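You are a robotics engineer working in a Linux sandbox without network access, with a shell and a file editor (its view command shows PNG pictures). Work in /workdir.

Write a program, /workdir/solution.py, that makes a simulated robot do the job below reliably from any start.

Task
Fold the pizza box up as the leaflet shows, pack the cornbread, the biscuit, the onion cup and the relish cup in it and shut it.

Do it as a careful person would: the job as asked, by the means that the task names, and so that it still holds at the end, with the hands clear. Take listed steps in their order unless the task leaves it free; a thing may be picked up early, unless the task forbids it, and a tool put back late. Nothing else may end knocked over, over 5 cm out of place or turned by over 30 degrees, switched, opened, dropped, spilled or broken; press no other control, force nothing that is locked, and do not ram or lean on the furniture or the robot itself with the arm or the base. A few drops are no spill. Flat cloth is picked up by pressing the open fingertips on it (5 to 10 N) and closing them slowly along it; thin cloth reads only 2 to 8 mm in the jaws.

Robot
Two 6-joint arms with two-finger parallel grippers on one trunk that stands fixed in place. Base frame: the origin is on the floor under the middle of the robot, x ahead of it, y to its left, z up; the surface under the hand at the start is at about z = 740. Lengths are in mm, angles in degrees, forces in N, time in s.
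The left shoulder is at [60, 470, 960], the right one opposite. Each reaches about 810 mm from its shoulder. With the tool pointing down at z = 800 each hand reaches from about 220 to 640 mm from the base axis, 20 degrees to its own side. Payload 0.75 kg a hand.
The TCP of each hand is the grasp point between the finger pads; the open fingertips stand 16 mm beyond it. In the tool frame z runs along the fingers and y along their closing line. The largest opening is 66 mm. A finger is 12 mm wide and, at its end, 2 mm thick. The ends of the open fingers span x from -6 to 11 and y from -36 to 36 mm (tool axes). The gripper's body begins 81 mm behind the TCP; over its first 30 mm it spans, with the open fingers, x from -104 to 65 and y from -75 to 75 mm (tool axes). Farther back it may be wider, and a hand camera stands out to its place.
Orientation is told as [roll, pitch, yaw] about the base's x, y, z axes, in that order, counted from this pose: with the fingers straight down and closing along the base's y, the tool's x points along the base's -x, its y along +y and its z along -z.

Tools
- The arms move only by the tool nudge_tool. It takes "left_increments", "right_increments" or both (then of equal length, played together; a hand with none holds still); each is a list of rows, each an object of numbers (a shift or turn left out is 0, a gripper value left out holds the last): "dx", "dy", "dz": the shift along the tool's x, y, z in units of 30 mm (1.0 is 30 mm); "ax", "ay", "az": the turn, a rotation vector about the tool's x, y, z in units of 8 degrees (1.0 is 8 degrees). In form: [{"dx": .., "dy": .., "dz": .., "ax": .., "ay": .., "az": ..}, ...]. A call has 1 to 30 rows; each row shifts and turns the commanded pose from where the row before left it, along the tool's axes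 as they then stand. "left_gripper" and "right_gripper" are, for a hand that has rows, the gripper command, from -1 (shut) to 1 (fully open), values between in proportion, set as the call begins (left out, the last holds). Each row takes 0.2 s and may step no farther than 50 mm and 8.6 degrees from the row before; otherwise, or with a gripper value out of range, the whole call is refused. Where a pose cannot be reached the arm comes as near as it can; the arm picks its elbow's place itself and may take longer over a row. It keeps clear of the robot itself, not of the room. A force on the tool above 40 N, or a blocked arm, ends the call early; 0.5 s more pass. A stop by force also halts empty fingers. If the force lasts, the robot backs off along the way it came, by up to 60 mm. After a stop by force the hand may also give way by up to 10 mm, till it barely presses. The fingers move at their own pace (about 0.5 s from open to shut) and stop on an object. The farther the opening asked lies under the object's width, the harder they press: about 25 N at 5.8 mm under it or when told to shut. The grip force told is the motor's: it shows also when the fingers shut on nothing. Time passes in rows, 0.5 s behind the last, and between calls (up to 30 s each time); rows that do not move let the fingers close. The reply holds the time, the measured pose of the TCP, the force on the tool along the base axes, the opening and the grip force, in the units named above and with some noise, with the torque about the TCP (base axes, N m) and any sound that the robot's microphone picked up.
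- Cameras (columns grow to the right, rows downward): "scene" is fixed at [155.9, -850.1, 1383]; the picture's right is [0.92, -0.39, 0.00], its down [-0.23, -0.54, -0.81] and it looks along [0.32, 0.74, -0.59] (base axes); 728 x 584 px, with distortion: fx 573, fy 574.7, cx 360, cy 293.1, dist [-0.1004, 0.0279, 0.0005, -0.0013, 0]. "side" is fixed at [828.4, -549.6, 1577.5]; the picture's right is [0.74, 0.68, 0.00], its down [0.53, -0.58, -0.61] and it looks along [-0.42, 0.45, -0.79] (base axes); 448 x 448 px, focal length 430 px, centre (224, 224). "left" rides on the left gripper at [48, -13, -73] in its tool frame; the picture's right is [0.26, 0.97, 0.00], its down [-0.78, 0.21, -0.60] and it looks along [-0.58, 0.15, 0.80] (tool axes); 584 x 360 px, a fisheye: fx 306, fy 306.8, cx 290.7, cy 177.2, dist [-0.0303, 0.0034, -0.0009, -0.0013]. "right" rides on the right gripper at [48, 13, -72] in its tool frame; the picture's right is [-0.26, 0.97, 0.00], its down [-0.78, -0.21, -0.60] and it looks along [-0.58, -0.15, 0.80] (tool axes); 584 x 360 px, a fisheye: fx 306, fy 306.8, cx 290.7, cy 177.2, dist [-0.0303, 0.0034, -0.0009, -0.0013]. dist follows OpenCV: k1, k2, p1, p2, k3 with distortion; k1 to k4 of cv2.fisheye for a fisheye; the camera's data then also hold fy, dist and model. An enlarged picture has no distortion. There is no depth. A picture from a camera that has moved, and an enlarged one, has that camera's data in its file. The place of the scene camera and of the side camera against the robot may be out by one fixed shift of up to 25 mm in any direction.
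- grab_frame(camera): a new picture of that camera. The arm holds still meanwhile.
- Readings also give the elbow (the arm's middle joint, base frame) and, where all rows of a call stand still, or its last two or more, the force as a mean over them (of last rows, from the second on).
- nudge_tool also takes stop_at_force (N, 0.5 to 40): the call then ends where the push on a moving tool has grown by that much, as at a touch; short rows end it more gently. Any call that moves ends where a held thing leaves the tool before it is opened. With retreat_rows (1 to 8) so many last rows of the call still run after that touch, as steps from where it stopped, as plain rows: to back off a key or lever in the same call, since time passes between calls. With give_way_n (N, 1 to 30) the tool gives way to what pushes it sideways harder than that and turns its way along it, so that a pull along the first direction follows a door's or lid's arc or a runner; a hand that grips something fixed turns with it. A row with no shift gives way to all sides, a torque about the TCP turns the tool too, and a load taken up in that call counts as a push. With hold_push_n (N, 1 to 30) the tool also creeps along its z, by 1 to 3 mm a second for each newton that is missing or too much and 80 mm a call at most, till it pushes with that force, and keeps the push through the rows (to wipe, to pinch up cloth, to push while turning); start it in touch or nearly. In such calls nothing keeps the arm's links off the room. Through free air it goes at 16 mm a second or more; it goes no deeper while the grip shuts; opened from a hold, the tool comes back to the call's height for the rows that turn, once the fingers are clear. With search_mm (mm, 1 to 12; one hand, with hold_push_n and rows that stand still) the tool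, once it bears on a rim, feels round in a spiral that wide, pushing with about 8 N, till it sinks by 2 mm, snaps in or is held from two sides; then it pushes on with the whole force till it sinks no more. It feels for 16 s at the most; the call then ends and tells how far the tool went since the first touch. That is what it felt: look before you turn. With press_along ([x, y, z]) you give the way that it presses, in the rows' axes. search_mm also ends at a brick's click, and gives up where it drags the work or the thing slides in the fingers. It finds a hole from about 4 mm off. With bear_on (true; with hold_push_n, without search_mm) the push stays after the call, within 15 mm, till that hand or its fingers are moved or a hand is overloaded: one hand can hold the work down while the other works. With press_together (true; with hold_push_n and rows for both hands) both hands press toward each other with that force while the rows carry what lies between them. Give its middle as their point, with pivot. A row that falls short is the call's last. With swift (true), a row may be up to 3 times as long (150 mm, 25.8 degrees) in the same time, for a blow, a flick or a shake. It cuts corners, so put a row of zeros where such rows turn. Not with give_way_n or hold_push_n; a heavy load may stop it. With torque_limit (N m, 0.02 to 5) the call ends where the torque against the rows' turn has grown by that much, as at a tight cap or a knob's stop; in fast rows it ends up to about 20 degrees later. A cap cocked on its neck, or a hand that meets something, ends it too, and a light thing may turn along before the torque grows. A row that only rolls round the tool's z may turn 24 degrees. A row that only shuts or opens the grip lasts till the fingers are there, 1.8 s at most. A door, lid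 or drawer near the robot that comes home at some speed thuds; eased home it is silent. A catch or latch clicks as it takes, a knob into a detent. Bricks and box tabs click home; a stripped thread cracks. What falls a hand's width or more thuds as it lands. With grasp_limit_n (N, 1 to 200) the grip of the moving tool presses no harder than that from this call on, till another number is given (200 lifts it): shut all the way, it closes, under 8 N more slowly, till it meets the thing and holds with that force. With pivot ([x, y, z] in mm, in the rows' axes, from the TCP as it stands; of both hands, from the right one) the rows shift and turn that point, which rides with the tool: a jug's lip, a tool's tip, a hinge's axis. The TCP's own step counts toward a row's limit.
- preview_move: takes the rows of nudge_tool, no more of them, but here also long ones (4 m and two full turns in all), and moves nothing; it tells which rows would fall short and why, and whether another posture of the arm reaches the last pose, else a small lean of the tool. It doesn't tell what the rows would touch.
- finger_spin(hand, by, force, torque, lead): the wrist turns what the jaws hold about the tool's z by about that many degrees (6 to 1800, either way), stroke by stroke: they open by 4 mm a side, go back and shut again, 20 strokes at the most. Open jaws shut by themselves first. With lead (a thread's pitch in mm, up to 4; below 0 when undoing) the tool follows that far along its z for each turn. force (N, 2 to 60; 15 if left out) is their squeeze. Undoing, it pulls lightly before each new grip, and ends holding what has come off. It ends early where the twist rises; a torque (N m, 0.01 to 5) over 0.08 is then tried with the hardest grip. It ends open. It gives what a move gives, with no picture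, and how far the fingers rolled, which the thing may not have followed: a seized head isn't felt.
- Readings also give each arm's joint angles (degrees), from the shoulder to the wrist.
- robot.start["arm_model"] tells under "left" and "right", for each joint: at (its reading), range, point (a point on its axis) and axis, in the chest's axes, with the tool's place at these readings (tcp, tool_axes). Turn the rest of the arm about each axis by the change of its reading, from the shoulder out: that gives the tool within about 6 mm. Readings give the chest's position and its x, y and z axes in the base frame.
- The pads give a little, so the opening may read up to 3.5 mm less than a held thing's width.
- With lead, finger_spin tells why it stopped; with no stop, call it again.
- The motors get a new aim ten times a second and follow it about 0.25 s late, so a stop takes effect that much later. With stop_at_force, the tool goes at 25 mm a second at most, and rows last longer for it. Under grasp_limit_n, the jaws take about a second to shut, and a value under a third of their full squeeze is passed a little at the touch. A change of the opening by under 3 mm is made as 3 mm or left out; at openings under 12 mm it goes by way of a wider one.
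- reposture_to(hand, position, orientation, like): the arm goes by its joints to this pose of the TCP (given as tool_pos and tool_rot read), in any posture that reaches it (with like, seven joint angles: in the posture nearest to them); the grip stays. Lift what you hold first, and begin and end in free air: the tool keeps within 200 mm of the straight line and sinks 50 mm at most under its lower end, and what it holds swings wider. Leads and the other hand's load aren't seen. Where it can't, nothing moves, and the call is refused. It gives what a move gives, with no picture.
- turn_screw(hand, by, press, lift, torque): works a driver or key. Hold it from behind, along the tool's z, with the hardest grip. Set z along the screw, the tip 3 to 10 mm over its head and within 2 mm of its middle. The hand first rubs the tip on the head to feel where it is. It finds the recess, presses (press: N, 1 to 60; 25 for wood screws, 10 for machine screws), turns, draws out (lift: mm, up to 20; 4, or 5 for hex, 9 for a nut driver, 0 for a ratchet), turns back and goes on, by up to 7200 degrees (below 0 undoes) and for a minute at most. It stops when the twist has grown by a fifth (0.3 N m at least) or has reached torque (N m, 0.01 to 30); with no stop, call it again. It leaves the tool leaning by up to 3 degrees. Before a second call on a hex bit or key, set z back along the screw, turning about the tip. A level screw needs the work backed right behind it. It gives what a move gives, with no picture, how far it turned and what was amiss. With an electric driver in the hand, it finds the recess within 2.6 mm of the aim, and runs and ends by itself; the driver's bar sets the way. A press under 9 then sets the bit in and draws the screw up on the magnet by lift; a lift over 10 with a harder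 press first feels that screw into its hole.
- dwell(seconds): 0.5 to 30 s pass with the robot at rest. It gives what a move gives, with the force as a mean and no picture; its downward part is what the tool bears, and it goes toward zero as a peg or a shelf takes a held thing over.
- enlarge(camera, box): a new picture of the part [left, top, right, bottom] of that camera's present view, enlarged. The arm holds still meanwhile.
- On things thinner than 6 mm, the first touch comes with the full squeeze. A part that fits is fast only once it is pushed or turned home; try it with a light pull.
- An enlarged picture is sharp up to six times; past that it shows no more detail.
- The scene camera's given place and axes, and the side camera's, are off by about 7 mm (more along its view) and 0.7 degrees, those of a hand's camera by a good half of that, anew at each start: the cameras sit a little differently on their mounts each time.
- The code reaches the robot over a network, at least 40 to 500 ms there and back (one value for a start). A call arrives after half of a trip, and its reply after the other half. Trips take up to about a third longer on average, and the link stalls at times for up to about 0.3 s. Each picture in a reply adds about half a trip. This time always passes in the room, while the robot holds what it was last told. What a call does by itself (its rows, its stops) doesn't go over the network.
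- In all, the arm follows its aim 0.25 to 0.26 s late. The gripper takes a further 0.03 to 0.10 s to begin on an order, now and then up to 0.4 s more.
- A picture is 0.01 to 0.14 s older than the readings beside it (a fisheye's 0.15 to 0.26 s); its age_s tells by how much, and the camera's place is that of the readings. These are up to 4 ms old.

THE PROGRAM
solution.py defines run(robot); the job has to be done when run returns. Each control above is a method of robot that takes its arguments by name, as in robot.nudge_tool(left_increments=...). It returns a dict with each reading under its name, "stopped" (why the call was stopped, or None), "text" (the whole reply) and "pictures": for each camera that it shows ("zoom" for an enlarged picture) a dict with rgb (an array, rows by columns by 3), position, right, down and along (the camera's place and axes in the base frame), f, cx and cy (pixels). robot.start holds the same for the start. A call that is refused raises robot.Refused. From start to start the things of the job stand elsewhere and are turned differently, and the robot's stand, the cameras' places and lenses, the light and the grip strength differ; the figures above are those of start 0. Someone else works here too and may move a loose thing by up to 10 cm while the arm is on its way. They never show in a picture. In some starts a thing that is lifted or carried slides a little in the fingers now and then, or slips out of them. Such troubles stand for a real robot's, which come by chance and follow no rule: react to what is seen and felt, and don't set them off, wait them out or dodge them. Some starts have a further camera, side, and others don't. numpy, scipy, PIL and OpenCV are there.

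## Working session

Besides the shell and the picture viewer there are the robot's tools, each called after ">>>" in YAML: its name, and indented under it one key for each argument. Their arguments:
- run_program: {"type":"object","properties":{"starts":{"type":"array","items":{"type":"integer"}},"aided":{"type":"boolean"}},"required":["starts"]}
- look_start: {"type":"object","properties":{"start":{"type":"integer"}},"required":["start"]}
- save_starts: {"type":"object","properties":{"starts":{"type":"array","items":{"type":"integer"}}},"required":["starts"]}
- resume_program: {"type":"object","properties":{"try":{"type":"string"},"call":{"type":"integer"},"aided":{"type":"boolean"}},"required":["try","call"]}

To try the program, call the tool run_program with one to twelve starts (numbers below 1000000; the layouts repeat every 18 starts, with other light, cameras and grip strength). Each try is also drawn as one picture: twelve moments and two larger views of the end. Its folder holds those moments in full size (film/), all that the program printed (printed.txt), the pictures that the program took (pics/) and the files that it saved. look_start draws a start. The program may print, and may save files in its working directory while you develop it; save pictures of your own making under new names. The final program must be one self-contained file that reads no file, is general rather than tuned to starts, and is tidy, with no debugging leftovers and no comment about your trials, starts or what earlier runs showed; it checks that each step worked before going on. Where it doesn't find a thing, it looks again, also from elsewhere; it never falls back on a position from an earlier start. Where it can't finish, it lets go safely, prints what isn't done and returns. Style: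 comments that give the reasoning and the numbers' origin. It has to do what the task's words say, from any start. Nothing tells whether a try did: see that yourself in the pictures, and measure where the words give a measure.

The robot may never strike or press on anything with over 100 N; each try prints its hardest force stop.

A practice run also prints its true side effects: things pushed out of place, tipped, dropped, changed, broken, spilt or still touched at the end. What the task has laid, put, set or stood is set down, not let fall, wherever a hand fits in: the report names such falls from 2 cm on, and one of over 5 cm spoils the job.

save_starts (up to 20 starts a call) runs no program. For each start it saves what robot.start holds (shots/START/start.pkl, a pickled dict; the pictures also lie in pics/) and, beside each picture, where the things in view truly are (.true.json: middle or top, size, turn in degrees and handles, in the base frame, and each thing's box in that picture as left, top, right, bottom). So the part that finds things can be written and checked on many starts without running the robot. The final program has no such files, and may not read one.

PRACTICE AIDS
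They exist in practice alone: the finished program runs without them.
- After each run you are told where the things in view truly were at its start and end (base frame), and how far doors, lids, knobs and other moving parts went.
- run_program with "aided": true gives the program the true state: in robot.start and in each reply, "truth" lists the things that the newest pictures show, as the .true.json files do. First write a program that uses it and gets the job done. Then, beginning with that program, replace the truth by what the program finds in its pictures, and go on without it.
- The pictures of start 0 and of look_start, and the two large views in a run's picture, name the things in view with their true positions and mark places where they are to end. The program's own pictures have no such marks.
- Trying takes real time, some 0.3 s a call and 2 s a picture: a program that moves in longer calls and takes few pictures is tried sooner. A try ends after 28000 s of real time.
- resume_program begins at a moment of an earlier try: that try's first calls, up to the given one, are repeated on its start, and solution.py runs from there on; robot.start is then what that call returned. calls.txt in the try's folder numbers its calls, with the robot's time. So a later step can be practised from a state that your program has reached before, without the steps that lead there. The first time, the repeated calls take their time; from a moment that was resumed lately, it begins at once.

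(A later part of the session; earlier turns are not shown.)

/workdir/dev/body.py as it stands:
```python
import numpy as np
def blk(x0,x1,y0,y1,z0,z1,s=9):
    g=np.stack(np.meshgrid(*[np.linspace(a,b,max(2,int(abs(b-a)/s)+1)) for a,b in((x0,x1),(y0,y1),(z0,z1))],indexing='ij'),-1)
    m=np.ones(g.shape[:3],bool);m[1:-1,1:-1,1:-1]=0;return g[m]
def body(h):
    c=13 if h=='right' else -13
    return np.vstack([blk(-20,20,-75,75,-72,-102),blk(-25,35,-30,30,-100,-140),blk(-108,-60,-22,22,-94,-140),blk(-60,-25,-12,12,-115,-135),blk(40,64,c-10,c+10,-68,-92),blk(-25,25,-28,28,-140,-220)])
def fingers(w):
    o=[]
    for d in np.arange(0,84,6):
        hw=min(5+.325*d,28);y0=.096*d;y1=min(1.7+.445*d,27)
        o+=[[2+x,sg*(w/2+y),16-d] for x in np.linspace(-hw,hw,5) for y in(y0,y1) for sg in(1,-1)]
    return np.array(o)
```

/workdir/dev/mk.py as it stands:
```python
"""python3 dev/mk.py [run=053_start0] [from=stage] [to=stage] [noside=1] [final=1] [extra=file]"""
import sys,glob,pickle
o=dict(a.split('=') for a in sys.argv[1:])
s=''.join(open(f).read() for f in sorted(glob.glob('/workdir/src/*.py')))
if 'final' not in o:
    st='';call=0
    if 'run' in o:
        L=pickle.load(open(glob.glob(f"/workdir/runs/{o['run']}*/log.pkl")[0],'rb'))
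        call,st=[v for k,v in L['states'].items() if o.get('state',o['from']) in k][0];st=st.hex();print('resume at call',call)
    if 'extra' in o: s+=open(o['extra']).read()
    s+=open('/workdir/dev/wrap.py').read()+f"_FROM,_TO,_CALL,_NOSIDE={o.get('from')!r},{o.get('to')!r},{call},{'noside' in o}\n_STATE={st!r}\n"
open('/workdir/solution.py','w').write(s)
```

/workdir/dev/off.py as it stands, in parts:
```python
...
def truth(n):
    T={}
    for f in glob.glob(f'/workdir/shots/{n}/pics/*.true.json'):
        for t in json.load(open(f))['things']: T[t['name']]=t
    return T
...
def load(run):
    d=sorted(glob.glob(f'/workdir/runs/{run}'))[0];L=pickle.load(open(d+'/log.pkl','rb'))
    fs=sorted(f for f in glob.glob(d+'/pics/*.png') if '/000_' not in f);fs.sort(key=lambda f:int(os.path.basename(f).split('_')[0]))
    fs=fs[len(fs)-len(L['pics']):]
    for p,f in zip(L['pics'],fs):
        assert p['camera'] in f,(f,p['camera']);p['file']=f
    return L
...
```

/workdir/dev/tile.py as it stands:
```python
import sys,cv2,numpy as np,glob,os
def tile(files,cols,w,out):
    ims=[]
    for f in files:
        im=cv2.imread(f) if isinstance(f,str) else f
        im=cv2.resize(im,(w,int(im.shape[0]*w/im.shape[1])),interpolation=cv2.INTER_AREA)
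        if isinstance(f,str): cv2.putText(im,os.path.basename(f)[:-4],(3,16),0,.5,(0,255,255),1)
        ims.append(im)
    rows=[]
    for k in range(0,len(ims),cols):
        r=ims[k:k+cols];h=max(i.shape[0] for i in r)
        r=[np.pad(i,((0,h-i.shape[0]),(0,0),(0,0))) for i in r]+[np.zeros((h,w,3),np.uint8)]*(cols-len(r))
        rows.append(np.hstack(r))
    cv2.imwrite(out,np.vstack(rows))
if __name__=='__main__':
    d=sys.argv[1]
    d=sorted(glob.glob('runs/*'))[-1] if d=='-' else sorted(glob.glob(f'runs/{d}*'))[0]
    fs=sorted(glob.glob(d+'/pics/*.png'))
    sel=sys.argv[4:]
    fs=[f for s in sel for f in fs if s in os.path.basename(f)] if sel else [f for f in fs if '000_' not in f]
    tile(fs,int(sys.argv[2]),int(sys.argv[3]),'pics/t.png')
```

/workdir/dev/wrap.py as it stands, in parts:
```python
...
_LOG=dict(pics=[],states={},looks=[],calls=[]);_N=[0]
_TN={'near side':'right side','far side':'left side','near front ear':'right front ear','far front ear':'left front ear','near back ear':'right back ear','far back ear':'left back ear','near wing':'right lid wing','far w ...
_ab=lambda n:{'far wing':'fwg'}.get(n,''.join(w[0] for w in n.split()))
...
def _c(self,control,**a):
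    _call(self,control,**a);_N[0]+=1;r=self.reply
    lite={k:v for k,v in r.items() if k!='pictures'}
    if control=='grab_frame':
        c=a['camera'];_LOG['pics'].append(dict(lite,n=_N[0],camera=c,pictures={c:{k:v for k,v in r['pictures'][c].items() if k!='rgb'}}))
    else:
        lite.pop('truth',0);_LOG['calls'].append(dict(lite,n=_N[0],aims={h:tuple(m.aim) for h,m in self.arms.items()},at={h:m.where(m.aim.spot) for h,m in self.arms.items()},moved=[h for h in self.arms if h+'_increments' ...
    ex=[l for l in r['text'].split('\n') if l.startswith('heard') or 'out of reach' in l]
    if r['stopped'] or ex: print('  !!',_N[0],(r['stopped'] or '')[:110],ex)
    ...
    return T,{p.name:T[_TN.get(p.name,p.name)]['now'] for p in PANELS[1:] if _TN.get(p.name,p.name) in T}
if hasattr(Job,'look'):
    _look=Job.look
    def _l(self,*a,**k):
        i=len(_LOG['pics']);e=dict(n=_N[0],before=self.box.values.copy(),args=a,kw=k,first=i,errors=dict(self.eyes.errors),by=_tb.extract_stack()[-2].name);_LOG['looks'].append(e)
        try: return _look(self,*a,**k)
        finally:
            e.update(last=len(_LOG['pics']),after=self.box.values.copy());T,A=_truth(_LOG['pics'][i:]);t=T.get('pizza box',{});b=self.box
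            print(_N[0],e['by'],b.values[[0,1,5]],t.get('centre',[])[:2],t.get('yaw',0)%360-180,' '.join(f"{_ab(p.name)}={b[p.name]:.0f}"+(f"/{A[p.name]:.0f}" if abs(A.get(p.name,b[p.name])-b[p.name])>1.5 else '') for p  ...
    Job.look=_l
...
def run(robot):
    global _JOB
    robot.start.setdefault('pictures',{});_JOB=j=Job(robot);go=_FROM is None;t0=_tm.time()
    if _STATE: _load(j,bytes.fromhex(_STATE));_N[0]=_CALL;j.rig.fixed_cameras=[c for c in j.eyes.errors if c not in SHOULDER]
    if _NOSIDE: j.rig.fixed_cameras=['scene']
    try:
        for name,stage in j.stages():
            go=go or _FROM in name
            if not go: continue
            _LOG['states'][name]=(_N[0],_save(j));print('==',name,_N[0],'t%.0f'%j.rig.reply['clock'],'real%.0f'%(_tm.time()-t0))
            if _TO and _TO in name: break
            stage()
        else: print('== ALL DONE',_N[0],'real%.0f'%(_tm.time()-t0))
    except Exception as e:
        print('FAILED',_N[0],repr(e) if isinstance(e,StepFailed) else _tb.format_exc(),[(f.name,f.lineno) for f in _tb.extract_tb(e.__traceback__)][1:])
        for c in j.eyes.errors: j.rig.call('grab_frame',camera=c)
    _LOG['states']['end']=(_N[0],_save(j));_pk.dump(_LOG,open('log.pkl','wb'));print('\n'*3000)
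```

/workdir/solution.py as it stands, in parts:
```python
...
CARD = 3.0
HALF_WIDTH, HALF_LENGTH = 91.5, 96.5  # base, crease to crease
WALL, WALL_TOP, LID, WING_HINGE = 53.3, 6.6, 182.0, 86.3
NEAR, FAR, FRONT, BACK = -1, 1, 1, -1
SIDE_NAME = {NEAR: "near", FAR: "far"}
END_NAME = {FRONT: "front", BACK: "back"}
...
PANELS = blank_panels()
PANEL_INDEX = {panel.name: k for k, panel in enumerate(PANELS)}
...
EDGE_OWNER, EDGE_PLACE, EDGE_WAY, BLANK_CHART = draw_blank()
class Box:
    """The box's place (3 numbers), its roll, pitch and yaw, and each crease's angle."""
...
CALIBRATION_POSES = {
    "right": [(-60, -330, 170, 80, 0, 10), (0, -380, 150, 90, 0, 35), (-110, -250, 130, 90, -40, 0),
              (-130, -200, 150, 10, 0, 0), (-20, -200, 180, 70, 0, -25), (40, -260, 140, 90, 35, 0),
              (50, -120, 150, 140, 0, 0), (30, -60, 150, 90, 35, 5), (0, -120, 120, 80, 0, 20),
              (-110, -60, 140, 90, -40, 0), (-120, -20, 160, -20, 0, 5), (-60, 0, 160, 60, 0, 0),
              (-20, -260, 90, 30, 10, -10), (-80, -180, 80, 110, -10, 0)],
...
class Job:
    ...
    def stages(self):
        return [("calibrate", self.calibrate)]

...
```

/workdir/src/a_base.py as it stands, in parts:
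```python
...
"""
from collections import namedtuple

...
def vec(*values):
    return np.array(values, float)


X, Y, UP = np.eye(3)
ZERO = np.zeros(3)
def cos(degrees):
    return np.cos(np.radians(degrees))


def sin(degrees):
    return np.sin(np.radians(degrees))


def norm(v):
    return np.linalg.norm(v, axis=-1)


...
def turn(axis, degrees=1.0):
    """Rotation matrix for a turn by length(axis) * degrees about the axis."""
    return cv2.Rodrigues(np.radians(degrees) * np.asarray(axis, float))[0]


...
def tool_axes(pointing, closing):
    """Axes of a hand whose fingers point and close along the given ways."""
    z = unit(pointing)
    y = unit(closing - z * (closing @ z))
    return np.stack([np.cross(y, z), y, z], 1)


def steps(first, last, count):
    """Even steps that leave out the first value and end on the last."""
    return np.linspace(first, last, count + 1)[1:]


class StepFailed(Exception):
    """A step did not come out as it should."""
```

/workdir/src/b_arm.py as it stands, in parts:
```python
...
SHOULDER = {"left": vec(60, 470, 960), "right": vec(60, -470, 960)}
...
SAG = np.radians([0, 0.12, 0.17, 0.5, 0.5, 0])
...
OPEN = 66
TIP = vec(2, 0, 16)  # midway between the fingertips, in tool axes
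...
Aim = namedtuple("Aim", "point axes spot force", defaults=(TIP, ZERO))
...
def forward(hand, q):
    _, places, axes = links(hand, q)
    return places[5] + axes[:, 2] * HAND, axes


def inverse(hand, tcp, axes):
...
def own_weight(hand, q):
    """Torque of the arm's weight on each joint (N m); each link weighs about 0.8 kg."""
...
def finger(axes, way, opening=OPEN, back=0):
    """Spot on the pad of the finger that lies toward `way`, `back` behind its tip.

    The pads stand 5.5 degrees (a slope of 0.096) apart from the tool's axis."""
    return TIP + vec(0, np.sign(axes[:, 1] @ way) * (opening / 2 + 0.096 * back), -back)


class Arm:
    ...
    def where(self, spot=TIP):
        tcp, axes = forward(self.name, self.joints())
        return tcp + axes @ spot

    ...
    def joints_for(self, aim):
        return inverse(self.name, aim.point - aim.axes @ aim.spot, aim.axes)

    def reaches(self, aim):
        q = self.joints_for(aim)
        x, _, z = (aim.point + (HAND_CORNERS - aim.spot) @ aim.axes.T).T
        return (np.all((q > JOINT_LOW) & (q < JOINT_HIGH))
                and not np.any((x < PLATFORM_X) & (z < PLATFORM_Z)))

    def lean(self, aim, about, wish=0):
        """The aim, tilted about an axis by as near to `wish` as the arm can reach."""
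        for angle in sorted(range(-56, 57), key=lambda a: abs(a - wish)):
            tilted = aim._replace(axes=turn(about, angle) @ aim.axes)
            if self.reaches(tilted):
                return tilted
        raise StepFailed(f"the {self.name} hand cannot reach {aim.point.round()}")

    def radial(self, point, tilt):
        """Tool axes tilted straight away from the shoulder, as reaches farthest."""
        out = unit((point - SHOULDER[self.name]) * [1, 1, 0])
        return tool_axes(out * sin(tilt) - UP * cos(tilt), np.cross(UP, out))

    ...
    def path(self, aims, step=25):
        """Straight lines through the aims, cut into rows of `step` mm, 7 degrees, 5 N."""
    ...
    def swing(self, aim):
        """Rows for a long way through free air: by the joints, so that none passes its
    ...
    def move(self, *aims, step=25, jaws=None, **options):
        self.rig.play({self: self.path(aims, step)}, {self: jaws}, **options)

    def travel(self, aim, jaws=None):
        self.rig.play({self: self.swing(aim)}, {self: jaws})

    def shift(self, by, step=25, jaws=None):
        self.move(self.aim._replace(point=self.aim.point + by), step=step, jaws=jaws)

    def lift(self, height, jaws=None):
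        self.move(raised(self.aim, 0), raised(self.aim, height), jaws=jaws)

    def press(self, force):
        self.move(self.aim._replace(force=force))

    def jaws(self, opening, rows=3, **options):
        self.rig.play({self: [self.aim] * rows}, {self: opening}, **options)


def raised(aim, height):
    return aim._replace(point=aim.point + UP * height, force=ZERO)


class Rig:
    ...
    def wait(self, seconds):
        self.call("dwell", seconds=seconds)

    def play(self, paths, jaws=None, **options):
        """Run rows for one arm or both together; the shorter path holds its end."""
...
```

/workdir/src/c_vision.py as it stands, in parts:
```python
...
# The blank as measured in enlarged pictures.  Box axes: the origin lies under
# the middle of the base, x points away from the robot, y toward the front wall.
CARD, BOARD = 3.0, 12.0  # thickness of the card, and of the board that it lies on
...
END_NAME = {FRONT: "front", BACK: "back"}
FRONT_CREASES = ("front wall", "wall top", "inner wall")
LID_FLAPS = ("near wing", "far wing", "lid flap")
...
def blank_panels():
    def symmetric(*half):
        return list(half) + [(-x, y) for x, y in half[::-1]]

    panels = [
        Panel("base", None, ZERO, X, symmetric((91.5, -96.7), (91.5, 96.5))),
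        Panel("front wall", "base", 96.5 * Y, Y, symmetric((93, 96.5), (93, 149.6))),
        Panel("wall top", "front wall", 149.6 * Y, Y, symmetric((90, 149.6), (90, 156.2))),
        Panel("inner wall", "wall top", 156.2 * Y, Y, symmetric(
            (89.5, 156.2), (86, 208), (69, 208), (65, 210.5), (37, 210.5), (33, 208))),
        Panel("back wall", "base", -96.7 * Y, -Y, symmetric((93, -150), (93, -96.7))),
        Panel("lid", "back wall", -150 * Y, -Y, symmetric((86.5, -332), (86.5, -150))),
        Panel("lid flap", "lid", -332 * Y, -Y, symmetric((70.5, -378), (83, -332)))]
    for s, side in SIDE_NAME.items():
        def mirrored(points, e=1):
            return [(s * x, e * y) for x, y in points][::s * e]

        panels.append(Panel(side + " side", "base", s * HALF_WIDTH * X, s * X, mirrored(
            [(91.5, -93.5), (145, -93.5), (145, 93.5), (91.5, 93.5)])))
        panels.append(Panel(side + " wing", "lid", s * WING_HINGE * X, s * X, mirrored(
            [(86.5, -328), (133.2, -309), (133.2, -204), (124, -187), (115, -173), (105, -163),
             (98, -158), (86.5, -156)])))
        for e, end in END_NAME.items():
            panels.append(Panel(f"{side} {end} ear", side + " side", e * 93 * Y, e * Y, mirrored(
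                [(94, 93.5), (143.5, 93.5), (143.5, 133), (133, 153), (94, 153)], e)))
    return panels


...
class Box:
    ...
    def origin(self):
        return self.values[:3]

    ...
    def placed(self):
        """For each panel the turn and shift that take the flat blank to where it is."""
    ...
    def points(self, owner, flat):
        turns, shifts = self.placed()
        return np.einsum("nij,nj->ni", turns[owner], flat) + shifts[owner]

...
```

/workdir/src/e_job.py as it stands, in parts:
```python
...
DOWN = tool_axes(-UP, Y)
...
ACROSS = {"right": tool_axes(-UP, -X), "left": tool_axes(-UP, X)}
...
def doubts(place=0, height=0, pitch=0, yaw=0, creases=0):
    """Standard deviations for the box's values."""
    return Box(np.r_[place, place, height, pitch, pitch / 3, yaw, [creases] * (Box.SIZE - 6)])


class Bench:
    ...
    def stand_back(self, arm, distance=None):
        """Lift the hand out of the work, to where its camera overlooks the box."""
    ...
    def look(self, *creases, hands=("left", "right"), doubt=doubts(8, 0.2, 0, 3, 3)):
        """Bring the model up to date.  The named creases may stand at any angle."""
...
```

```bash
cd /workdir && git init -q 2>/dev/null; mv src/e_job.py src/e_bench.py; cat > src/f_fold.py <<'EOF'


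# ------------------------------------------------------------------ folding

# A crease springs back to 0.5 of the angle that it was bent to, or to 0.59 of it
# when it has been held there for some 7 s.  So each fold is bent well past upright.
KEPT, SETTING_TIME = 0.59, 7
MID = CARD / 2  # the creases' axes lie in the middle of the card


def on_side(s, y, angle, radius):
    """Point of a side wall that stands at this angle, in box axes."""
    return vec(s * (HALF_WIDTH + radius * cos(angle)), y, MID + radius * sin(angle))


def on_inner_wall(x, front, top, inner, radius, off=0):
    """Point of the inner wall, or `off` it, for the three front creases' angles."""
    links = ((WALL, front), (WALL_TOP, front + top), (radius, front + top + inner),
             (off, front + top + inner - 90))
    return vec(x, HALF_LENGTH, MID) + sum(size * vec(0, cos(a), sin(a)) for size, a in links)


class Tray(Bench):
    """Folds the lower half of the box."""

    def hold_down(self, arm, point, axes, force, opening=OPEN):
        aim = self.box.aim(point, axes)
        arm.travel(raised(aim, 85), opening)
        arm.move(raised(aim, 6), step=12)
        arm.move(aim, step=2)
        arm.press(-UP * force)

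    def overhang(self):
        """How far the near side's edge stands out over the board, where it is hooked."""
        x, y, _ = self.box.at(-HALF_WIDTH - WALL, 65, 0)
        return np.polyval(self.board_edge, y) - x

    def work_place(self):
        """Where both arms reach the blank, if it overhangs by 9 mm there."""
        edge = np.polyval(self.board_edge, -140)
        return vec(min(402, edge + HALF_WIDTH + WALL - 9), -205, self.box.origin[2])

    def is_placed(self):
        return (norm(self.box.origin - self.work_place()) < 8 and self.overhang() > 6
                and abs(self.box.values[5]) < 3.5)

    def place_blank(self):
        """Slide the blank under two fingertips; they grip it better than the board does."""
        right, spot = self.right, vec(-10, -80, CARD + 1)
        self.hold_down(right, spot, right.lean(Aim(self.box.at(*spot), DOWN), X).axes, 10)
        goal = right.where() - self.box.origin, right.aim.axes
        goal = Aim(self.work_place() + goal[0] @ self.box.axes, self.box.axes.T @ goal[1])
        right.slide(goal)
        right.lift(40)
        self.box.values[[0, 1, 2, 5]] = *self.work_place(), 0

    def roll(self):
        """Start both side creases.  Flat card offers no grip but where it overhangs: the
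        left hand hooks that edge and rolls the blank up about the pinned far side, then
        pinches the near side and keeps it upright while it lays the base down again."""
        left, right, box, y = self.left, self.right, self.box, 65
        hook = finger(ACROSS["left"], -X)

        def reach(point, spot, ramp, wish):
            """The fingers' ramp under the card is as steep as the robot's platform allows."""
            options = (box.aim(point, turn(Y, -r) @ turn(X, wish - t) @ ACROSS["left"], spot)
                       for r in np.arange(ramp, -8, -1) for t in range(0, 30, 2))
            return left.first_reachable(options)

        def edge(angle):
            # The near side lags: it bends by a sixth of the roll under the load.
            seated = min(1, angle / 25)
            point = vec(HALF_WIDTH, y, MID) + sum(size * vec(-cos(a), 0, sin(a)) for size, a in (
                (2 * HALF_WIDTH, angle), (43.5 - 12 * seated, 1.18 * angle),
                (8.5 - 7 * seated, 1.18 * angle - 90)))
            return reach(point, hook, np.interp(angle, (4, 12), (13, 25)), -18 - angle / 8)

        self.hold_down(right, (102, -50, CARD + 1), turn(Y, 10) @ DOWN, 18)
        beside = reach((-152, y, -5), hook, 13, -18)
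        left.travel(raised(beside, 65))
        left.move(beside, step=10)
        left.move(reach((-135, y, -6), hook, 13, -18), step=5)
        left.move(*map(edge, np.r_[1:6, 6:55:2]), step=10)
        left.close_onto_finger()
        self.check_grip(left, "the near side")
        self.rig.wait(2)
        right.press(ZERO)
        right.shift(box.axes @ vec(33, 0, 46), step=8)
        right.shift(vec(-5, -100, 80))
        left.move(reach((-HALF_WIDTH, y, 38), TIP, 0, -20), step=12)
        self.rig.wait(2)
        left.move(reach((-113, y, 32), TIP, 25, -20), step=8)
        left.jaws(OPEN)
        left.shift(vec(0, 40, 88))
        box["near side"], box["far side"], box["back wall"] = 46, 26, 8
        box.origin[:2] += 15, 8

    def check_grip(self, arm, what, layers=1):
        """One layer of card reads 2 mm in the jaws, the doubled front wall 8.4 mm."""
        least, most = (1, 7) if layers == 1 else (5, 13)
        for _ in range(4):
            if least < arm.opening < most:
                return
            self.rig.wait(1)
        raise StepFailed(f"the {arm.name} hand does not hold {what}")

    def flatten_back(self):
        """A back wall that has risen in the roll would be in the way of the ears."""
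        self.hold_down(self.right, (0, -143, CARD + 1), ACROSS["right"], 8)
        self.rig.wait(3)
        self.box["back wall"] = self.box["lid"] = 0

    def raise_side(self, s):
        """Push a side upright with one pad, then pinch it and bend it on by the wrist."""
        left, right, box, name = self.left, self.right, self.box, SIDE_NAME[s] + " side"
        pad = finger(ACROSS["right"], s * X, back=22)

        def at(angle, radius=31, spot=TIP):
            axes = turn(Y, s * (90 - max(angle, 80))) @ turn(X, 3 if s == FAR else 14)
            return box.aim(on_side(s, -62, angle, radius), axes @ ACROSS["right"], spot)

        astride = at(max(box[name], 26), WALL, pad)
        astride = astride._replace(point=astride.point + box.axes @ X * s * 17)
        right.travel(raised(astride, 70), OPEN)
        self.hold_down(left, (-10 * s, 70, CARD + 1), left.radial(box.at(0, 70, 0), 38), 18)
        right.move(astride, step=8)
        right.move(*(at(a, WALL, pad) for a in np.linspace(max(box[name], 26), 93, 12)), step=6)
        right.close_onto_finger(at(90, spot=finger(ACROSS["right"], s * X)))
        self.check_grip(right, "the " + name)
        left.lift(30)
        left.move(left.aim._replace(point=box.at(-20, 130, 100)))
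        right.move(*map(at, range(95, 141, 5)))  # at 140 the ears meet the end walls
        self.rig.wait(3)
        right.move(*map(at, range(134, 79, -6)))
        right.jaws(50)
        box[name] = 79

    def fold_ear(self, s, e):
        """Pinch an ear from above and swing it in by a roll of the wrist."""
        left, right, box = self.left, self.right, self.box
        name, most = f"{SIDE_NAME[s]} {END_NAME[e]} ear", 145 if e == FRONT else 150

        def at(angle):
            # The ear of a side that still leans out has to be lifted over the card.
            way = vec(-s * sin(angle), e * cos(angle), 0)
            hinge = vec(s * 94, e * 93, 30 + 5 * min(1, angle / 7) + 2 * sin(angle))
            return box.aim(hinge + 42 * way, tool_axes(-UP, np.cross(UP, -s * way)))

        # The left hand holds the front flap down, out of the right hand's swing.
        if (s, e) == (FAR, FRONT):
            self.hold_down(left, (-45, 185, CARD + 1), left.radial(box.at(-45, 185, 0), 30), 16)
        else:
            self.hold_down(left, (66, 194, CARD + 1), turn(UP, -72) @ turn(Y, -37) @ DOWN, 22, 34)
        first = max(box[name], 0)
        right.travel(raised(at(first), 55), 40)
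        right.move(at(first), step=10)
        right.jaws(0)
        self.check_grip(right, "the " + name)
        right.move(*map(at, steps(first, most, 22)))
        self.rig.wait(3)
        right.move(*map(at, steps(most, 85, 10)))
        right.jaws(30)
        box[name] = 84

    def take_front_flap(self):
        """Lift the box by its near side, so that the left hand gets round the flat front
        flap, and set it down where that hand reaches it best."""
        left, right, box = self.left, self.right, self.box
        grip, axes = on_side(NEAR, 15, 80, 31), turn(Y, -10) @ ACROSS["right"]
        laid = Box(box.values)
        laid.values[[0, 1, 5]] = max(385, np.polyval(self.board_edge, -250) + 65), -120, 0

        def carried(base, share):
            tilt, pivot = turn(X, 14 * share) @ turn(Y, -3 * share), -HALF_LENGTH * Y
            return base.aim(pivot + tilt @ (grip - pivot) + UP * 20 * share, tilt @ axes)

        def flap(share):
            point = vec(0, 180, 78) * share + on_inner_wall(0, 28, 10.5, 10.5, 30) * (1 - share)
            return laid.aim(point, turn(X, -41 - 19 * share) @ DOWN)

        right.travel(raised(carried(box, 0), 70), 40)
        right.move(carried(box, 0), step=10)
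        right.jaws(0)
        self.check_grip(right, "the near side")
        try:
            right.move(carried(box, 1), carried(laid, 1), step=8)
            self.box = laid
            left.travel(laid.aim((0, 250, 115), turn(X, -60) @ DOWN), OPEN)
            left.move(flap(1), step=8)
            left.jaws(0)
            self.check_grip(left, "the front flap")
            self.rig.play({right: [carried(laid, k) for k in steps(1, 0, 10)],
                           left: [flap(k) for k in steps(1, 0, 10)]})
        finally:
            right.move(carried(self.box, 0), step=8)
        right.jaws(40)
        laid["front wall"], laid["wall top"], laid["inner wall"] = 24, 11, 11

    def hold_base(self):
        self.hold_down(self.right, (15, -42, 7), turn(X, 28) @ ACROSS["right"], 24, 44)

    def crease_front(self):
        """Break in the front wall's crease and the first crease of its top."""
        self.take_front_flap()
        self.stand_back(self.right)
        self.look(hands=["right"])
        self.hold_base()

        def bend(*stages):
            """Each stage: the front wall's angle, the bend at its top, and a push down
            the wall, which makes the first of the top's two creases take that bend."""
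            def at(front, top, push):
                tilt = 90 - front - top
                axes = turn(X, -tilt) @ turn(Y, -np.interp(tilt, (0, 30), (23, 0))) @ DOWN
                return self.box.aim(on_inner_wall(0, front, top / 2, top / 2, 30), axes, TIP,
                                    -push * vec(0, cos(front), sin(front)))

            for start, end in zip(stages, stages[1:]):
                self.rig.play({self.left: [at(*stage) for stage in steps(start, end, 6)]})

        bend((28, 21, 0), (35, 14, 0), (60, 14, 0), (84, 14, 4), (76, 26, 13), (62, 43, 13),
             (45, 65, 13), (20, 95, 10))
        self.rig.wait(3)
        bend((20, 95, 10), (25, 75, 0), (45, 52, 0), (38, 52, 0))
        self.left.jaws(30)
        self.left.lift(50)
        self.box["front wall"], self.box["wall top"], self.box["inner wall"] = 30, 53, 1

    def roll_inner_wall(self):
        """Tip the inner wall over the ears with one finger, pinch it against the front
        wall and press its tabs into the slots."""
        left, box = self.left, self.box

        def at(front, over, tilt, push_y, push_z, opening, off=2.5):
            axes = turn(X, -tilt) @ turn(Y, -np.interp(tilt, (0, 25), (29, 0))) @ DOWN
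            top = min(over, 85)
            return box.aim(on_inner_wall(-48, front, top, over - top, 43, off), axes,
                           finger(DOWN, -Y, max(opening, 9)), (0, push_y, push_z))

        def advance(start, *stages):
            for *end, opening, count in stages:
                self.rig.play({left: [at(*stage, opening) for stage in steps(start, end, count)]},
                              {left: opening})
                start = end
            return start

        self.hold_base()
        stage = box["front wall"], box["wall top"] + box["inner wall"], 32, 0, 0
        left.travel(raised(at(*stage, 58, off=15), 40), 58)
        left.move(at(*stage, 58, off=15), step=10)
        stage = advance(stage, (82, 80, 5, -3, -1, 58, 20), (81, 102, 0, 2, -7, 58, 8),
                        (78, 122, 0, 3, -8, 58, 8))
        # The wall now rides on the ears; a steady push draws the sides in till it sinks.
        self.wait_until(lambda: left.where(left.aim.spot)[2] < box.origin[2] + 48, 100,
                        "the inner wall sticks on the ears")
        advance(stage, (85, 140, 0, 3, -7, 48, 8), (89, 152, 0, 2, -5, 36, 6),
                (90, 165, 0, 0, -4, 22, 6), (90, 180, 0, 0, -4, 0, 4))
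        self.wait_until(lambda: left.opening < 10, 40, "the inner wall does not close")
        self.check_grip(left, "both walls", layers=2)
        # The tabs stand on the base.  Dragging the wall down catches them in the slots.
        left.move(at(90, 180, 0, 13, -13, 9))
        self.rig.play({left: [at(90, 180, 0, 13, -13, w) for w in (12, 16, 20, 20)]}, {left: 20})
        self.rig.wait(3)
        left.move(at(90, 180, 0, 16, -18, 20))
        self.rig.wait(3)
        left.press(ZERO)
        left.jaws(50)
        left.move(box.aim((-78, 95, 90), turn(Y, -29) @ DOWN))
        box["front wall"], box["wall top"], box["inner wall"] = 90, 90, 90
        for side in SIDE_NAME.values():
            box[side + " side"] = box[side + " front ear"] = 89
        self.press_tabs_home()

    def press_tabs_home(self):
        """Press on the wall's top with the flanks of both fingers till the tabs click."""
        left = self.left
        flank = self.box.aim((0, 91, 60), turn(X, -40) @ ACROSS["left"], vec(11.5, 0, 2))
        left.travel(raised(flank, 30), OPEN)
        left.move(flank, step=3)
        for force in (8, 14, 19, 24, 28):
            left.press(-UP * force)
            self.rig.wait(4)

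    def wait_until(self, ready, seconds, trouble):
        for _ in range(seconds // 4):
            self.rig.wait(4)
            if ready():
                return
        raise StepFailed(trouble)
EOF
python3 - <<'EOF'
p='/workdir/src/b_arm.py';s=open(p).read()
a=s.index('    def lean(');b=s.index('    def radial(')
s=s[:a]+'''    def first_reachable(self, aims):
        for aim in aims:
            if self.reaches(aim):
                return aim
        raise StepFailed(f"the {self.name} hand does not reach far enough")

    def lean(self, aim, about, wish=0):
        """The aim, tilted about an axis by as near to `wish` as the arm can reach."""
        return self.first_reachable(aim._replace(axes=turn(about, angle) @ aim.axes)
                                    for angle in sorted(range(-56, 57), key=lambda a: abs(a - wish)))

'''+s[b:]
s=s.replace('''    def lift(self''','''    def slide(self, goal):
        """Drag something along the board; each round adds what friction has held back."""
        aim = self.aim._replace(axes=goal.axes)
        for _ in range(3):
            aim = aim._replace(point=aim.point + (goal.point - self.where()) * (1, 1, 0))
            self.move(aim, step=6)
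        self.shift((self.where() - aim.point) * (1, 1, 0))

    def lift(self''')
s=s.replace('''    def jaws(self''','''    def close_onto_finger(self, aim=None):
        """Shut the jaws while the finger that is aimed keeps its place."""
        aim = aim or self.aim
        for opening in (44, 22, 0):
            self.move(aim._replace(spot=aim.spot * (1, opening / OPEN, 1)), step=4, jaws=opening)

    def jaws(self''')
open(p,'w').write(s)
EOF
```

```text
(no output)
```

```bash
cd /workdir && cat > src/g_lid.py <<'EOF'


def on_lid(x, back, lid, radius, off):
    """Point `off` the lid's outer face, for the angles of back wall and lid."""
    links = (WALL, back), (radius, back + lid), (MID + off, back + lid - 90)
    return vec(x, -HALF_LENGTH, MID) + sum(size * vec(0, -cos(a), sin(a)) for size, a in links)


class Lid(Tray):
    """Folds the lid and shuts it."""

    def clamped(self, pitch=0):
        """The left hand's grip on the front wall, with the box tipped up on its front edge."""
        tilt, pivot = turn(X, -pitch), (HALF_LENGTH + MID) * Y
        return self.box.aim(pivot + tilt @ (vec(-25, 93, 22) - pivot), tilt @ turn(Y, -8) @ DOWN)

    def clamp(self):
        self.left.travel(self.box.aim((-35, 93, 85), turn(Y, -10) @ DOWN), 50)
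        self.left.move(self.clamped(), step=10)
        self.left.jaws(0)
        self.check_grip(self.left, "the front wall", layers=2)

    def bend_lid_flaps(self):
        """Tip the box up, so that the lid stands free, and bend its flaps in the air."""
        left, right, laid = self.left, self.right, self.box
        self.clamp()
        arc = [self.clamped(pitch) for pitch in np.linspace(-1, 36, 13)]
        try:
            left.move(*arc[1:])
            left.press(-UP * 10)
            # The box lags 3 degrees behind the hand, and the lid sags 3 more.
            self.box = Box(laid.values)
            self.box.values[3], self.box["back wall"] = -33, laid["back wall"] - 5
            self.box.origin[:] += laid.at(0, 98, 0) - self.box.at(0, 98, 0)
            right.travel(right.lean(laid.aim((-150, -280, 380), DOWN), X))
            self.look(hands=["right"], doubt=doubts(3, 3, 3, 2, 3))
            for name in LID_FLAPS:
                if laid[name] < 60:
                    laid[name] = self.bend_lid_flap(name)
            right.travel(laid.aim((0, -420, 330), ACROSS["right"]), OPEN)
        finally:
            self.box = laid
            left.move(*(aim._replace(force=-UP * 3) for aim in arc[::-1]))

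    def bend_lid_flap(self, name):
        """Pinch a flap and swing it about its crease; gives the angle that it will keep."""
        right, panel = self.right, PANELS[PANEL_INDEX[name]]
        lid_axes, lid_shift = (part[PANEL_INDEX["lid"]] for part in self.box.placed())
        s = panel.outward[0]
        # A wing is taken slantwise from the lid's end, so that the hand passes the other.
        hinge, aside, radius, slant, most = (
            (vec(s * WING_HINGE, -291, MID), -Y, 26, 27 - 4 * s, 128) if s else
            (panel.hinge + UP * MID, X, 22, 90, 135))

        def at(angle, flip, back=0, over=0):
            way = panel.outward * cos(angle) + UP * sin(angle)
            face = UP * cos(angle) - panel.outward * sin(angle)
            behind = way * sin(slant) + aside * cos(slant)
            return Aim(lid_shift + lid_axes @ (hinge + way * radius + behind * back + UP * over),
                       lid_axes @ tool_axes(-behind, flip * face))

        flip = min((1, -1), key=lambda f: max(abs(right.joints_for(at(a, f))[5])
                                              for a in range(0, most, 10)))
        first = self.box[name]
        right.travel(at(first, flip, 55, 50), OPEN)
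        right.move(at(first, flip, 55))
        right.move(at(first, flip), step=10)
        right.jaws(0)
        try:
            self.check_grip(right, "the " + name)
            right.move(*(at(a, flip) for a in steps(first, most, 25)))
            self.rig.wait(SETTING_TIME)
            first = KEPT * most
            right.move(*(at(a, flip) for a in steps(most, first, 9)))
        finally:
            right.jaws(40)
            right.move(at(first, flip, 90, 50))
        return first

    def overbend_wing(self, s):
        """A wing only finds its way into the box if it keeps 90 degrees.  One fingertip
        holds the lid down while the other finger folds the wing almost flat onto it."""
        right, name = self.right, SIDE_NAME[s] + " wing"

        def at(opening, tilt, push):
            return self.box.aim((s * (WING_HINGE - 42), -250, CARD + 2),
                                turn(Y, -s * tilt) @ turn(X, -12) @ ACROSS["right"],
                                finger(ACROSS["right"], -s * X, opening), -UP * push)

        def run(stages):
            for start, end in zip(stages, stages[1:]):
                self.rig.play({right: [at(end[0], *rest) for _, *rest in steps(start, end, 4)]},
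                              {right: end[0]})

        stages = [(OPEN, 0, 9), (OPEN, 10, 9), (58, 22, 9), (50, 34, 9), (42, 44, 9),
                  (34, 48, 10), (26, 48, 11), (20, 48, 12), (15, 48, 13)]
        self.clamp()
        self.left.press(-UP * 8)
        right.travel(raised(at(*stages[0]), 85), OPEN)
        right.move(raised(at(*stages[0]), 6), step=10)
        right.move(at(OPEN, 0, 0), at(*stages[0]), step=2)
        run(stages)
        self.rig.wait(SETTING_TIME)
        run(stages[::-2])
        self.left.press(ZERO)
        self.left.jaws(50)
        self.box[name] = 93

    def behind_lid(self, back, lid, slope, radius):
        """The right fingertips on the lid's outer face, pointing `slope` under the level."""
        point = on_lid(32, back, lid, radius, 5 * abs(cos(back + lid - slope)))
        return self.box.aim(point, turn(X, 90 - slope) @ ACROSS["right"])

    def push_lid(self, *stages):
        for start, end in zip(stages, stages[1:]):
            self.right.move(*(self.behind_lid(*stage) for stage in steps(start, end, 9)))

    def leave_lid(self, stage):
        """Where the right hand waits, clear of the lid, in line with this stage."""
        aim = self.behind_lid(*stage)
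        return aim._replace(point=aim.point - aim.axes[:, 2] * (235 - stage[3]))

    def packing_place(self):
        """Where the left hand reaches all of the box's floor."""
        return vec(max(380, np.polyval(self.board_edge, -60) + 65), -58, self.box.origin[2])

    def bring_to_packing_place(self):
        self.clamp()
        self.box.values[[0, 1, 2, 5]] = *self.packing_place(), 0
        self.left.slide(self.clamped())
        self.left.jaws(50)

    def crease_back(self):
        """Break in the two creases of the back wall while the empty box can be clamped.
        The lid then stays up far enough for the right hand to get behind it."""
        left, right, under = self.left, self.right, (21, 0, 13, 125)
        self.clamp()
        arc = [self.clamped(pitch)._replace(force=-UP * 10) for pitch in np.linspace(0, 24, 9)]
        right.travel(raised(self.leave_lid(under), 45), OPEN)
        right.move(self.leave_lid(under))
        left.move(*arc)
        right.move(self.behind_lid(*under))
        left.move(*arc[::-1])
        self.push_lid(under, (48, 0, 13, 125), (85, 7, 40, 125), (91, 28, 50, 125))
        self.rig.wait(SETTING_TIME)
        self.push_lid((91, 28, 50, 125), (85, 7, 40, 125), (48, 0, 13, 150), (28, 0, 13, 165))
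        right.move(self.leave_lid((28, 0, 13, 165)))
        left.press(ZERO)
        left.jaws(50)
        self.box["back wall"], self.box["lid"] = 40, 12

    def shut_lid(self):
        """The right hand swings the lid over; the left keeps the box from sliding away
        and then shoehorns the lid's flap in behind the front wall."""
        left, right, box = self.left, self.right, self.box

        def fingers(x, y, z):
            return box.aim((x, y, z), turn(X, -35) @ ACROSS["left"], vec(-3, 0, 16))

        under = min(28, box["back wall"] - 8), 0, 13, 165
        left.travel(fingers(-10, 120, 80), OPEN)
        left.move(fingers(-10, 108, 45), step=10)
        left.move(fingers(-10, 98, 45), step=3)
        right.travel(self.leave_lid(under), OPEN)
        right.move(self.behind_lid(*under))
        self.push_lid(under, (48, 0, 13, 160), (85, 7, 40, 145), (91, 28, 50, 135),
                      (90, 45, 55, 130), (90, 70, 60, 125))
        left.move(fingers(-32, 104, 45), fingers(-32, 104, 66), step=6)
        left.move(fingers(-32, 81, 66), step=4)
        self.rig.play({right: [self.behind_lid(90, lid, 60, 125) for lid in steps(70, 82, 12)],
                       left: [fingers(-32, y, 66) for y in np.interp(range(12), (6, 11), (81, 87))]})
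        left.move(fingers(-32, 160, 90))
        self.push_lid((90, 82, 60, 125), (90, 90, 60, 125))
        right.press(-UP * 10)
        self.rig.wait(SETTING_TIME + 1)
        box["back wall"], box["lid"], box["lid flap"] = 90, 91, 88
EOF
cat > src/j_job.py <<'EOF'


# ------------------------------------------------------------------ the job

Step = namedtuple("Step", "name act is_done creases", defaults=((),))
TRIES = 3


class Job(Lid):
    def bent(self, least, *creases):
        return all(self.box[crease] > least for crease in creases)

    def fold(self, name, act, least, *creases):
        return Step(name, act, partial(self.bent, least, *creases), creases)

    def place_and_roll(self):
        self.do(Step("slide the blank to the board's edge", self.place_blank, self.is_placed))
        self.roll()

    def plan(self):
        sides = [SIDE_NAME[s] + " side" for s in (FAR, NEAR)]
        yield Step("find the blank", self.calibrate, lambda: self.board_edge is not None)
        yield self.fold("start the sides", self.place_and_roll, 10, *sides)
        yield Step("lay the lid flat", self.flatten_back, lambda: self.box["back wall"] < 3)
        for s, side in zip((FAR, NEAR), sides):
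            yield self.fold("raise the " + side, partial(self.raise_side, s), 70, side)
        for e, s in ((BACK, NEAR), (BACK, FAR), (FRONT, NEAR), (FRONT, FAR)):
            ear = f"{SIDE_NAME[s]} {END_NAME[e]} ear"
            yield self.fold("fold in the " + ear, partial(self.fold_ear, s, e), 72, ear)
        yield Step("crease the front wall", self.crease_front,
                   lambda: self.box["wall top"] + self.box["inner wall"] > 35,
                   ("front wall", "inner wall"))
        yield Step("roll the inner wall into its slots", self.roll_inner_wall,
                   lambda: self.rig.clicks > 0 and self.bent(84, "front wall"),
                   ("front wall", "inner wall"))
        yield self.fold("bend up the lid's flaps", self.bend_lid_flaps, 60, *LID_FLAPS)
        for s in (FAR, NEAR):
            wing = SIDE_NAME[s] + " wing"
            yield self.fold("set the " + wing + " upright", partial(self.overbend_wing, s), 84, wing)
        yield Step("slide the box to the food", self.bring_to_packing_place,
                   lambda: norm(self.box.origin - self.packing_place()) < 12)
        yield self.fold("crease the back wall", self.crease_back, 25, "back wall")
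        yield Step("shut the lid", self.shut_lid,
                   lambda: self.box["back wall"] + self.box["lid"] > 177 and self.bent(70, *LID_FLAPS),
                   ("back wall", "lid", *LID_FLAPS))

    def let_go(self):
        for arm in (self.right, self.left):
            if arm.opening < 40:
                arm.press(ZERO)
                arm.jaws(45)

    def do(self, step):
        """Act, stand back and look, till the step is seen to be done."""
        for _ in range(TRIES):
            if step.is_done():
                return
            try:
                step.act()
            except StepFailed as trouble:
                print(f"Trouble ({step.name}): {trouble}")
                self.let_go()
            if self.board_edge is not None:
                self.stand_back(self.right)
                self.stand_back(self.left)
                self.look(*step.creases)
        if not step.is_done():
            raise StepFailed(f"could not {step.name}")
EOF
sed -i 's/^from collections import namedtuple/from collections import namedtuple\nfrom functools import partial/' src/a_base.py
python3 - <<'EOF'
p='/workdir/dev/wrap.py';s=open(p).read()
s=s.replace("if f.name in Job.__dict__]","if hasattr(Job,f.name)]")
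s=s.replace("for name,stage in j.stages():\n","for step in j.plan():\n            name=step.name\n").replace("            stage()\n","            j.do(step)\n")
s=s.replace("print(_N[0],e['by'],b.values","print(_N[0],'m%.2f'%_M[0],b.values")
s=s.replace("if hasattr(Job,'look'):","""_M=[0];_match=Job.match
def _m(self,*a):
    _M[0]=_match(self,*a);return _M[0]
Job.match=_m
if hasattr(Job,'look'):""")
open(p,'w').write(s)
p='/workdir/dev/mk.py';s=open(p).read()
s=s.replace("    if 'extra' in o","    s+='\\nTRIES=%s\\n'%o.get('tries',3)\n    if 'extra' in o")
open(p,'w').write(s)
EOF
cat > dev/dry2.py <<'EOF'
"""kinematic dry run of src: python3 dev/dry2.py layout [edge]"""
exec(open('/workdir/dev/off.py').read())
import traceback
from body import body,fingers
from scipy.spatial import cKDTree
BODY={h:body(h) for h in SHOULDER}
class Fake:
    class Refused(Exception): pass
    def __init__(s,n):
        s.start=pickle.load(open(f'/workdir/shots/{n}/start.pkl','rb'));s.r=dict(s.start);s.c={};s.n=0;s.rows=0;s.t=0;s.last=None
    def nudge_tool(s,**k):
        s.n+=1;s.r=dict(s.r);msg={}
        for h in SHOULDER:
            if h+'_gripper' in k: s.r[h+'_opening']=max(6,33*(k[h+'_gripper']+1))
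            if h+'_gripper' in k and k.get('grasp_limit_n',200)<50 and k[h+'_gripper']<0: s.r[h+'_opening']=49
        N=max(len(k.get(h+'_increments',[])) for h in SHOULDER);s.t+=N*.2+1
        for i in range(N):
            Q={}
            for h in SHOULDER:
                if h+'_increments' in k:
                    row=k[h+'_increments'][i];p,R=s.c[h];d=30*vec(*[row[a] for a in('dx','dy','dz')]);w=8*vec(*[row[a] for a in('ax','ay','az')])
                    if norm(d)>48.9 or norm(w)>8.49: msg['STEP '+h]=i
                    s.c[h]=(p+R@d,R@turn(w))
                q=inverse(h,*s.c[h]);D=np.degrees(q)
                if D[1]>80 or D[2]<8 or D[4]>125 or D[4]<5 or abs(D[5])>174 or abs(D[3])>174: msg['LIMIT '+h]=D.round().astype(int).tolist()
                p,R=forward(h,q+SAG*own_weight(h,q));s.r[h+'_tool_pos']=list(p);s.r[h+'_tool_rot']=list(Rotation.from_matrix(R@np.diag([-1.,1,-1])).as_euler('xyz',degrees=True))
                Q[h]=p+np.vstack([BODY[h],fingers(s.r[h+'_opening'])])@R.T
                if ((Q[h][:,0]<179)&(Q[h][:,2]<848)).any(): msg['PLATFORM '+h]=i
                if norm(J.rig.arms[h].aim.force)==0 and 'travel' in [f.name for f in traceback.extract_stack()] and h+'_increments' in k:
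                    P=J.box.points(*DENSE);d=cKDTree(P).query(Q[h])[0].min()
                    if d<15: msg['BOX '+h]=min(round(d),msg.get('BOX '+h,99))
            d=cKDTree(Q['left']).query(Q['right'],distance_upper_bound=30)[0].min()
            if d<15: msg['CLOSE']=min(round(d),msg.get('CLOSE',99))
        at=[(f.name,f.lineno) for f in traceback.extract_stack() if hasattr(Job,f.name) and f.name!='do']
        if msg and (at,list(msg))!=s.last: print('  ',s.n,at,msg)
        s.last=(at,list(msg));return s.r
    def dwell(s,seconds): s.n+=1;s.t+=seconds+.5;return s.r
iy,ix=np.nonzero(BLANK_CHART[::12,::12]>=0);DENSE=BLANK_CHART[::12,::12][iy,ix],np.c_[ix*6-200,iy*6-400,0*ix+1.5]
Job.look=lambda s,*a,**k:None
def cal(self):
    for arm in (self.right,self.left): self.stand_back(arm,400)
    for arm in (self.left,self.right):
        for *place,spin,ay,ax in CALIBRATION_POSES[arm.name]: arm.travel(arm.lean(Aim(WORK_MIDDLE+place,turn(Y,ay)@turn(UP,spin)@DOWN),X,ax))
        self.stand_back(arm,400)
    self.box.values[:2]=T['pizza box']['centre'][:2];self.board_edge=vec(0,self.box.values[0]-170)
Job.calibrate=cal;Job.wait_until=lambda *a:None
if os.path.exists('/workdir/dev/dryfood.py'): exec(open('/workdir/dev/dryfood.py').read())
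TRIES=1
for n in sys.argv[1:]:
    T=truth(n);F=Fake(n);J=Job(F);F.c={h:a.sent for h,a in J.rig.arms.items()};J.rig.clicks=2;print('layout',n)
    for step in J.plan():
        try: J.do(step)
        except StepFailed as e: print('FAIL',step.name,e)
    print('calls',F.n,'time',round(F.t))
EOF
python3 dev/dry2.py 0 4 12
```

```text
layout 0
   53 [('place_and_roll', 18), ('roll', 92)] {'PLATFORM left': 3}
   54 [('place_and_roll', 18), ('roll', 93)] {'PLATFORM left': 2}
   144 [('fold_ear', 159)] {'CLOSE': 11}
   157 [('fold_ear', 155)] {'LIMIT right': [42, 80, 1, 0, 98, 132]}
   158 [('fold_ear', 156)] {'LIMIT right': [42, 85, 1, 0, 92, 132]}
   159 [('fold_ear', 157)] {'LIMIT right': [42, 85, 1, 0, 92, 132]}
   160 [('fold_ear', 159)] {'LIMIT right': [42, 81, 7, 0, 90, 125]}
   221 [('roll_inner_wall', 272), ('press_tabs_home', 278)] {'BOX left': 12}
calls 379 time 1021
layout 4
   53 [('place_and_roll', 18), ('roll', 92)] {'PLATFORM left': 3}
   54 [('place_and_roll', 18), ('roll', 93)] {'PLATFORM left': 2}
   144 [('fold_ear', 159)] {'CLOSE': 11}
   157 [('fold_ear', 155)] {'LIMIT right': [42, 80, 1, 0, 98, 132]}
   158 [('fold_ear', 156)] {'LIMIT right': [42, 85, 1, 0, 92, 132]}
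   159 [('fold_ear', 157)] {'LIMIT right': [42, 85, 1, 0, 92, 132]}
   160 [('fold_ear', 159)] {'LIMIT right': [42, 81, 7, 0, 90, 125]}
   221 [('roll_inner_wall', 272), ('press_tabs_home', 278)] {'BOX left': 12}
calls 379 time 1023
layout 12
   41 [('place_and_roll', 18), ('roll', 81)] {'PLATFORM left': 6}
   42 [('place_and_roll', 18), ('roll', 82)] {'PLATFORM left': 3}
   43 [('place_and_roll', 18), ('roll', 83)] {'PLATFORM left': 10}
   145 [('fold_ear', 159)] {'CLOSE': 12}
   222 [('roll_inner_wall', 272), ('press_tabs_home', 278)] {'BOX left': 12}
calls 380 time 1025
```

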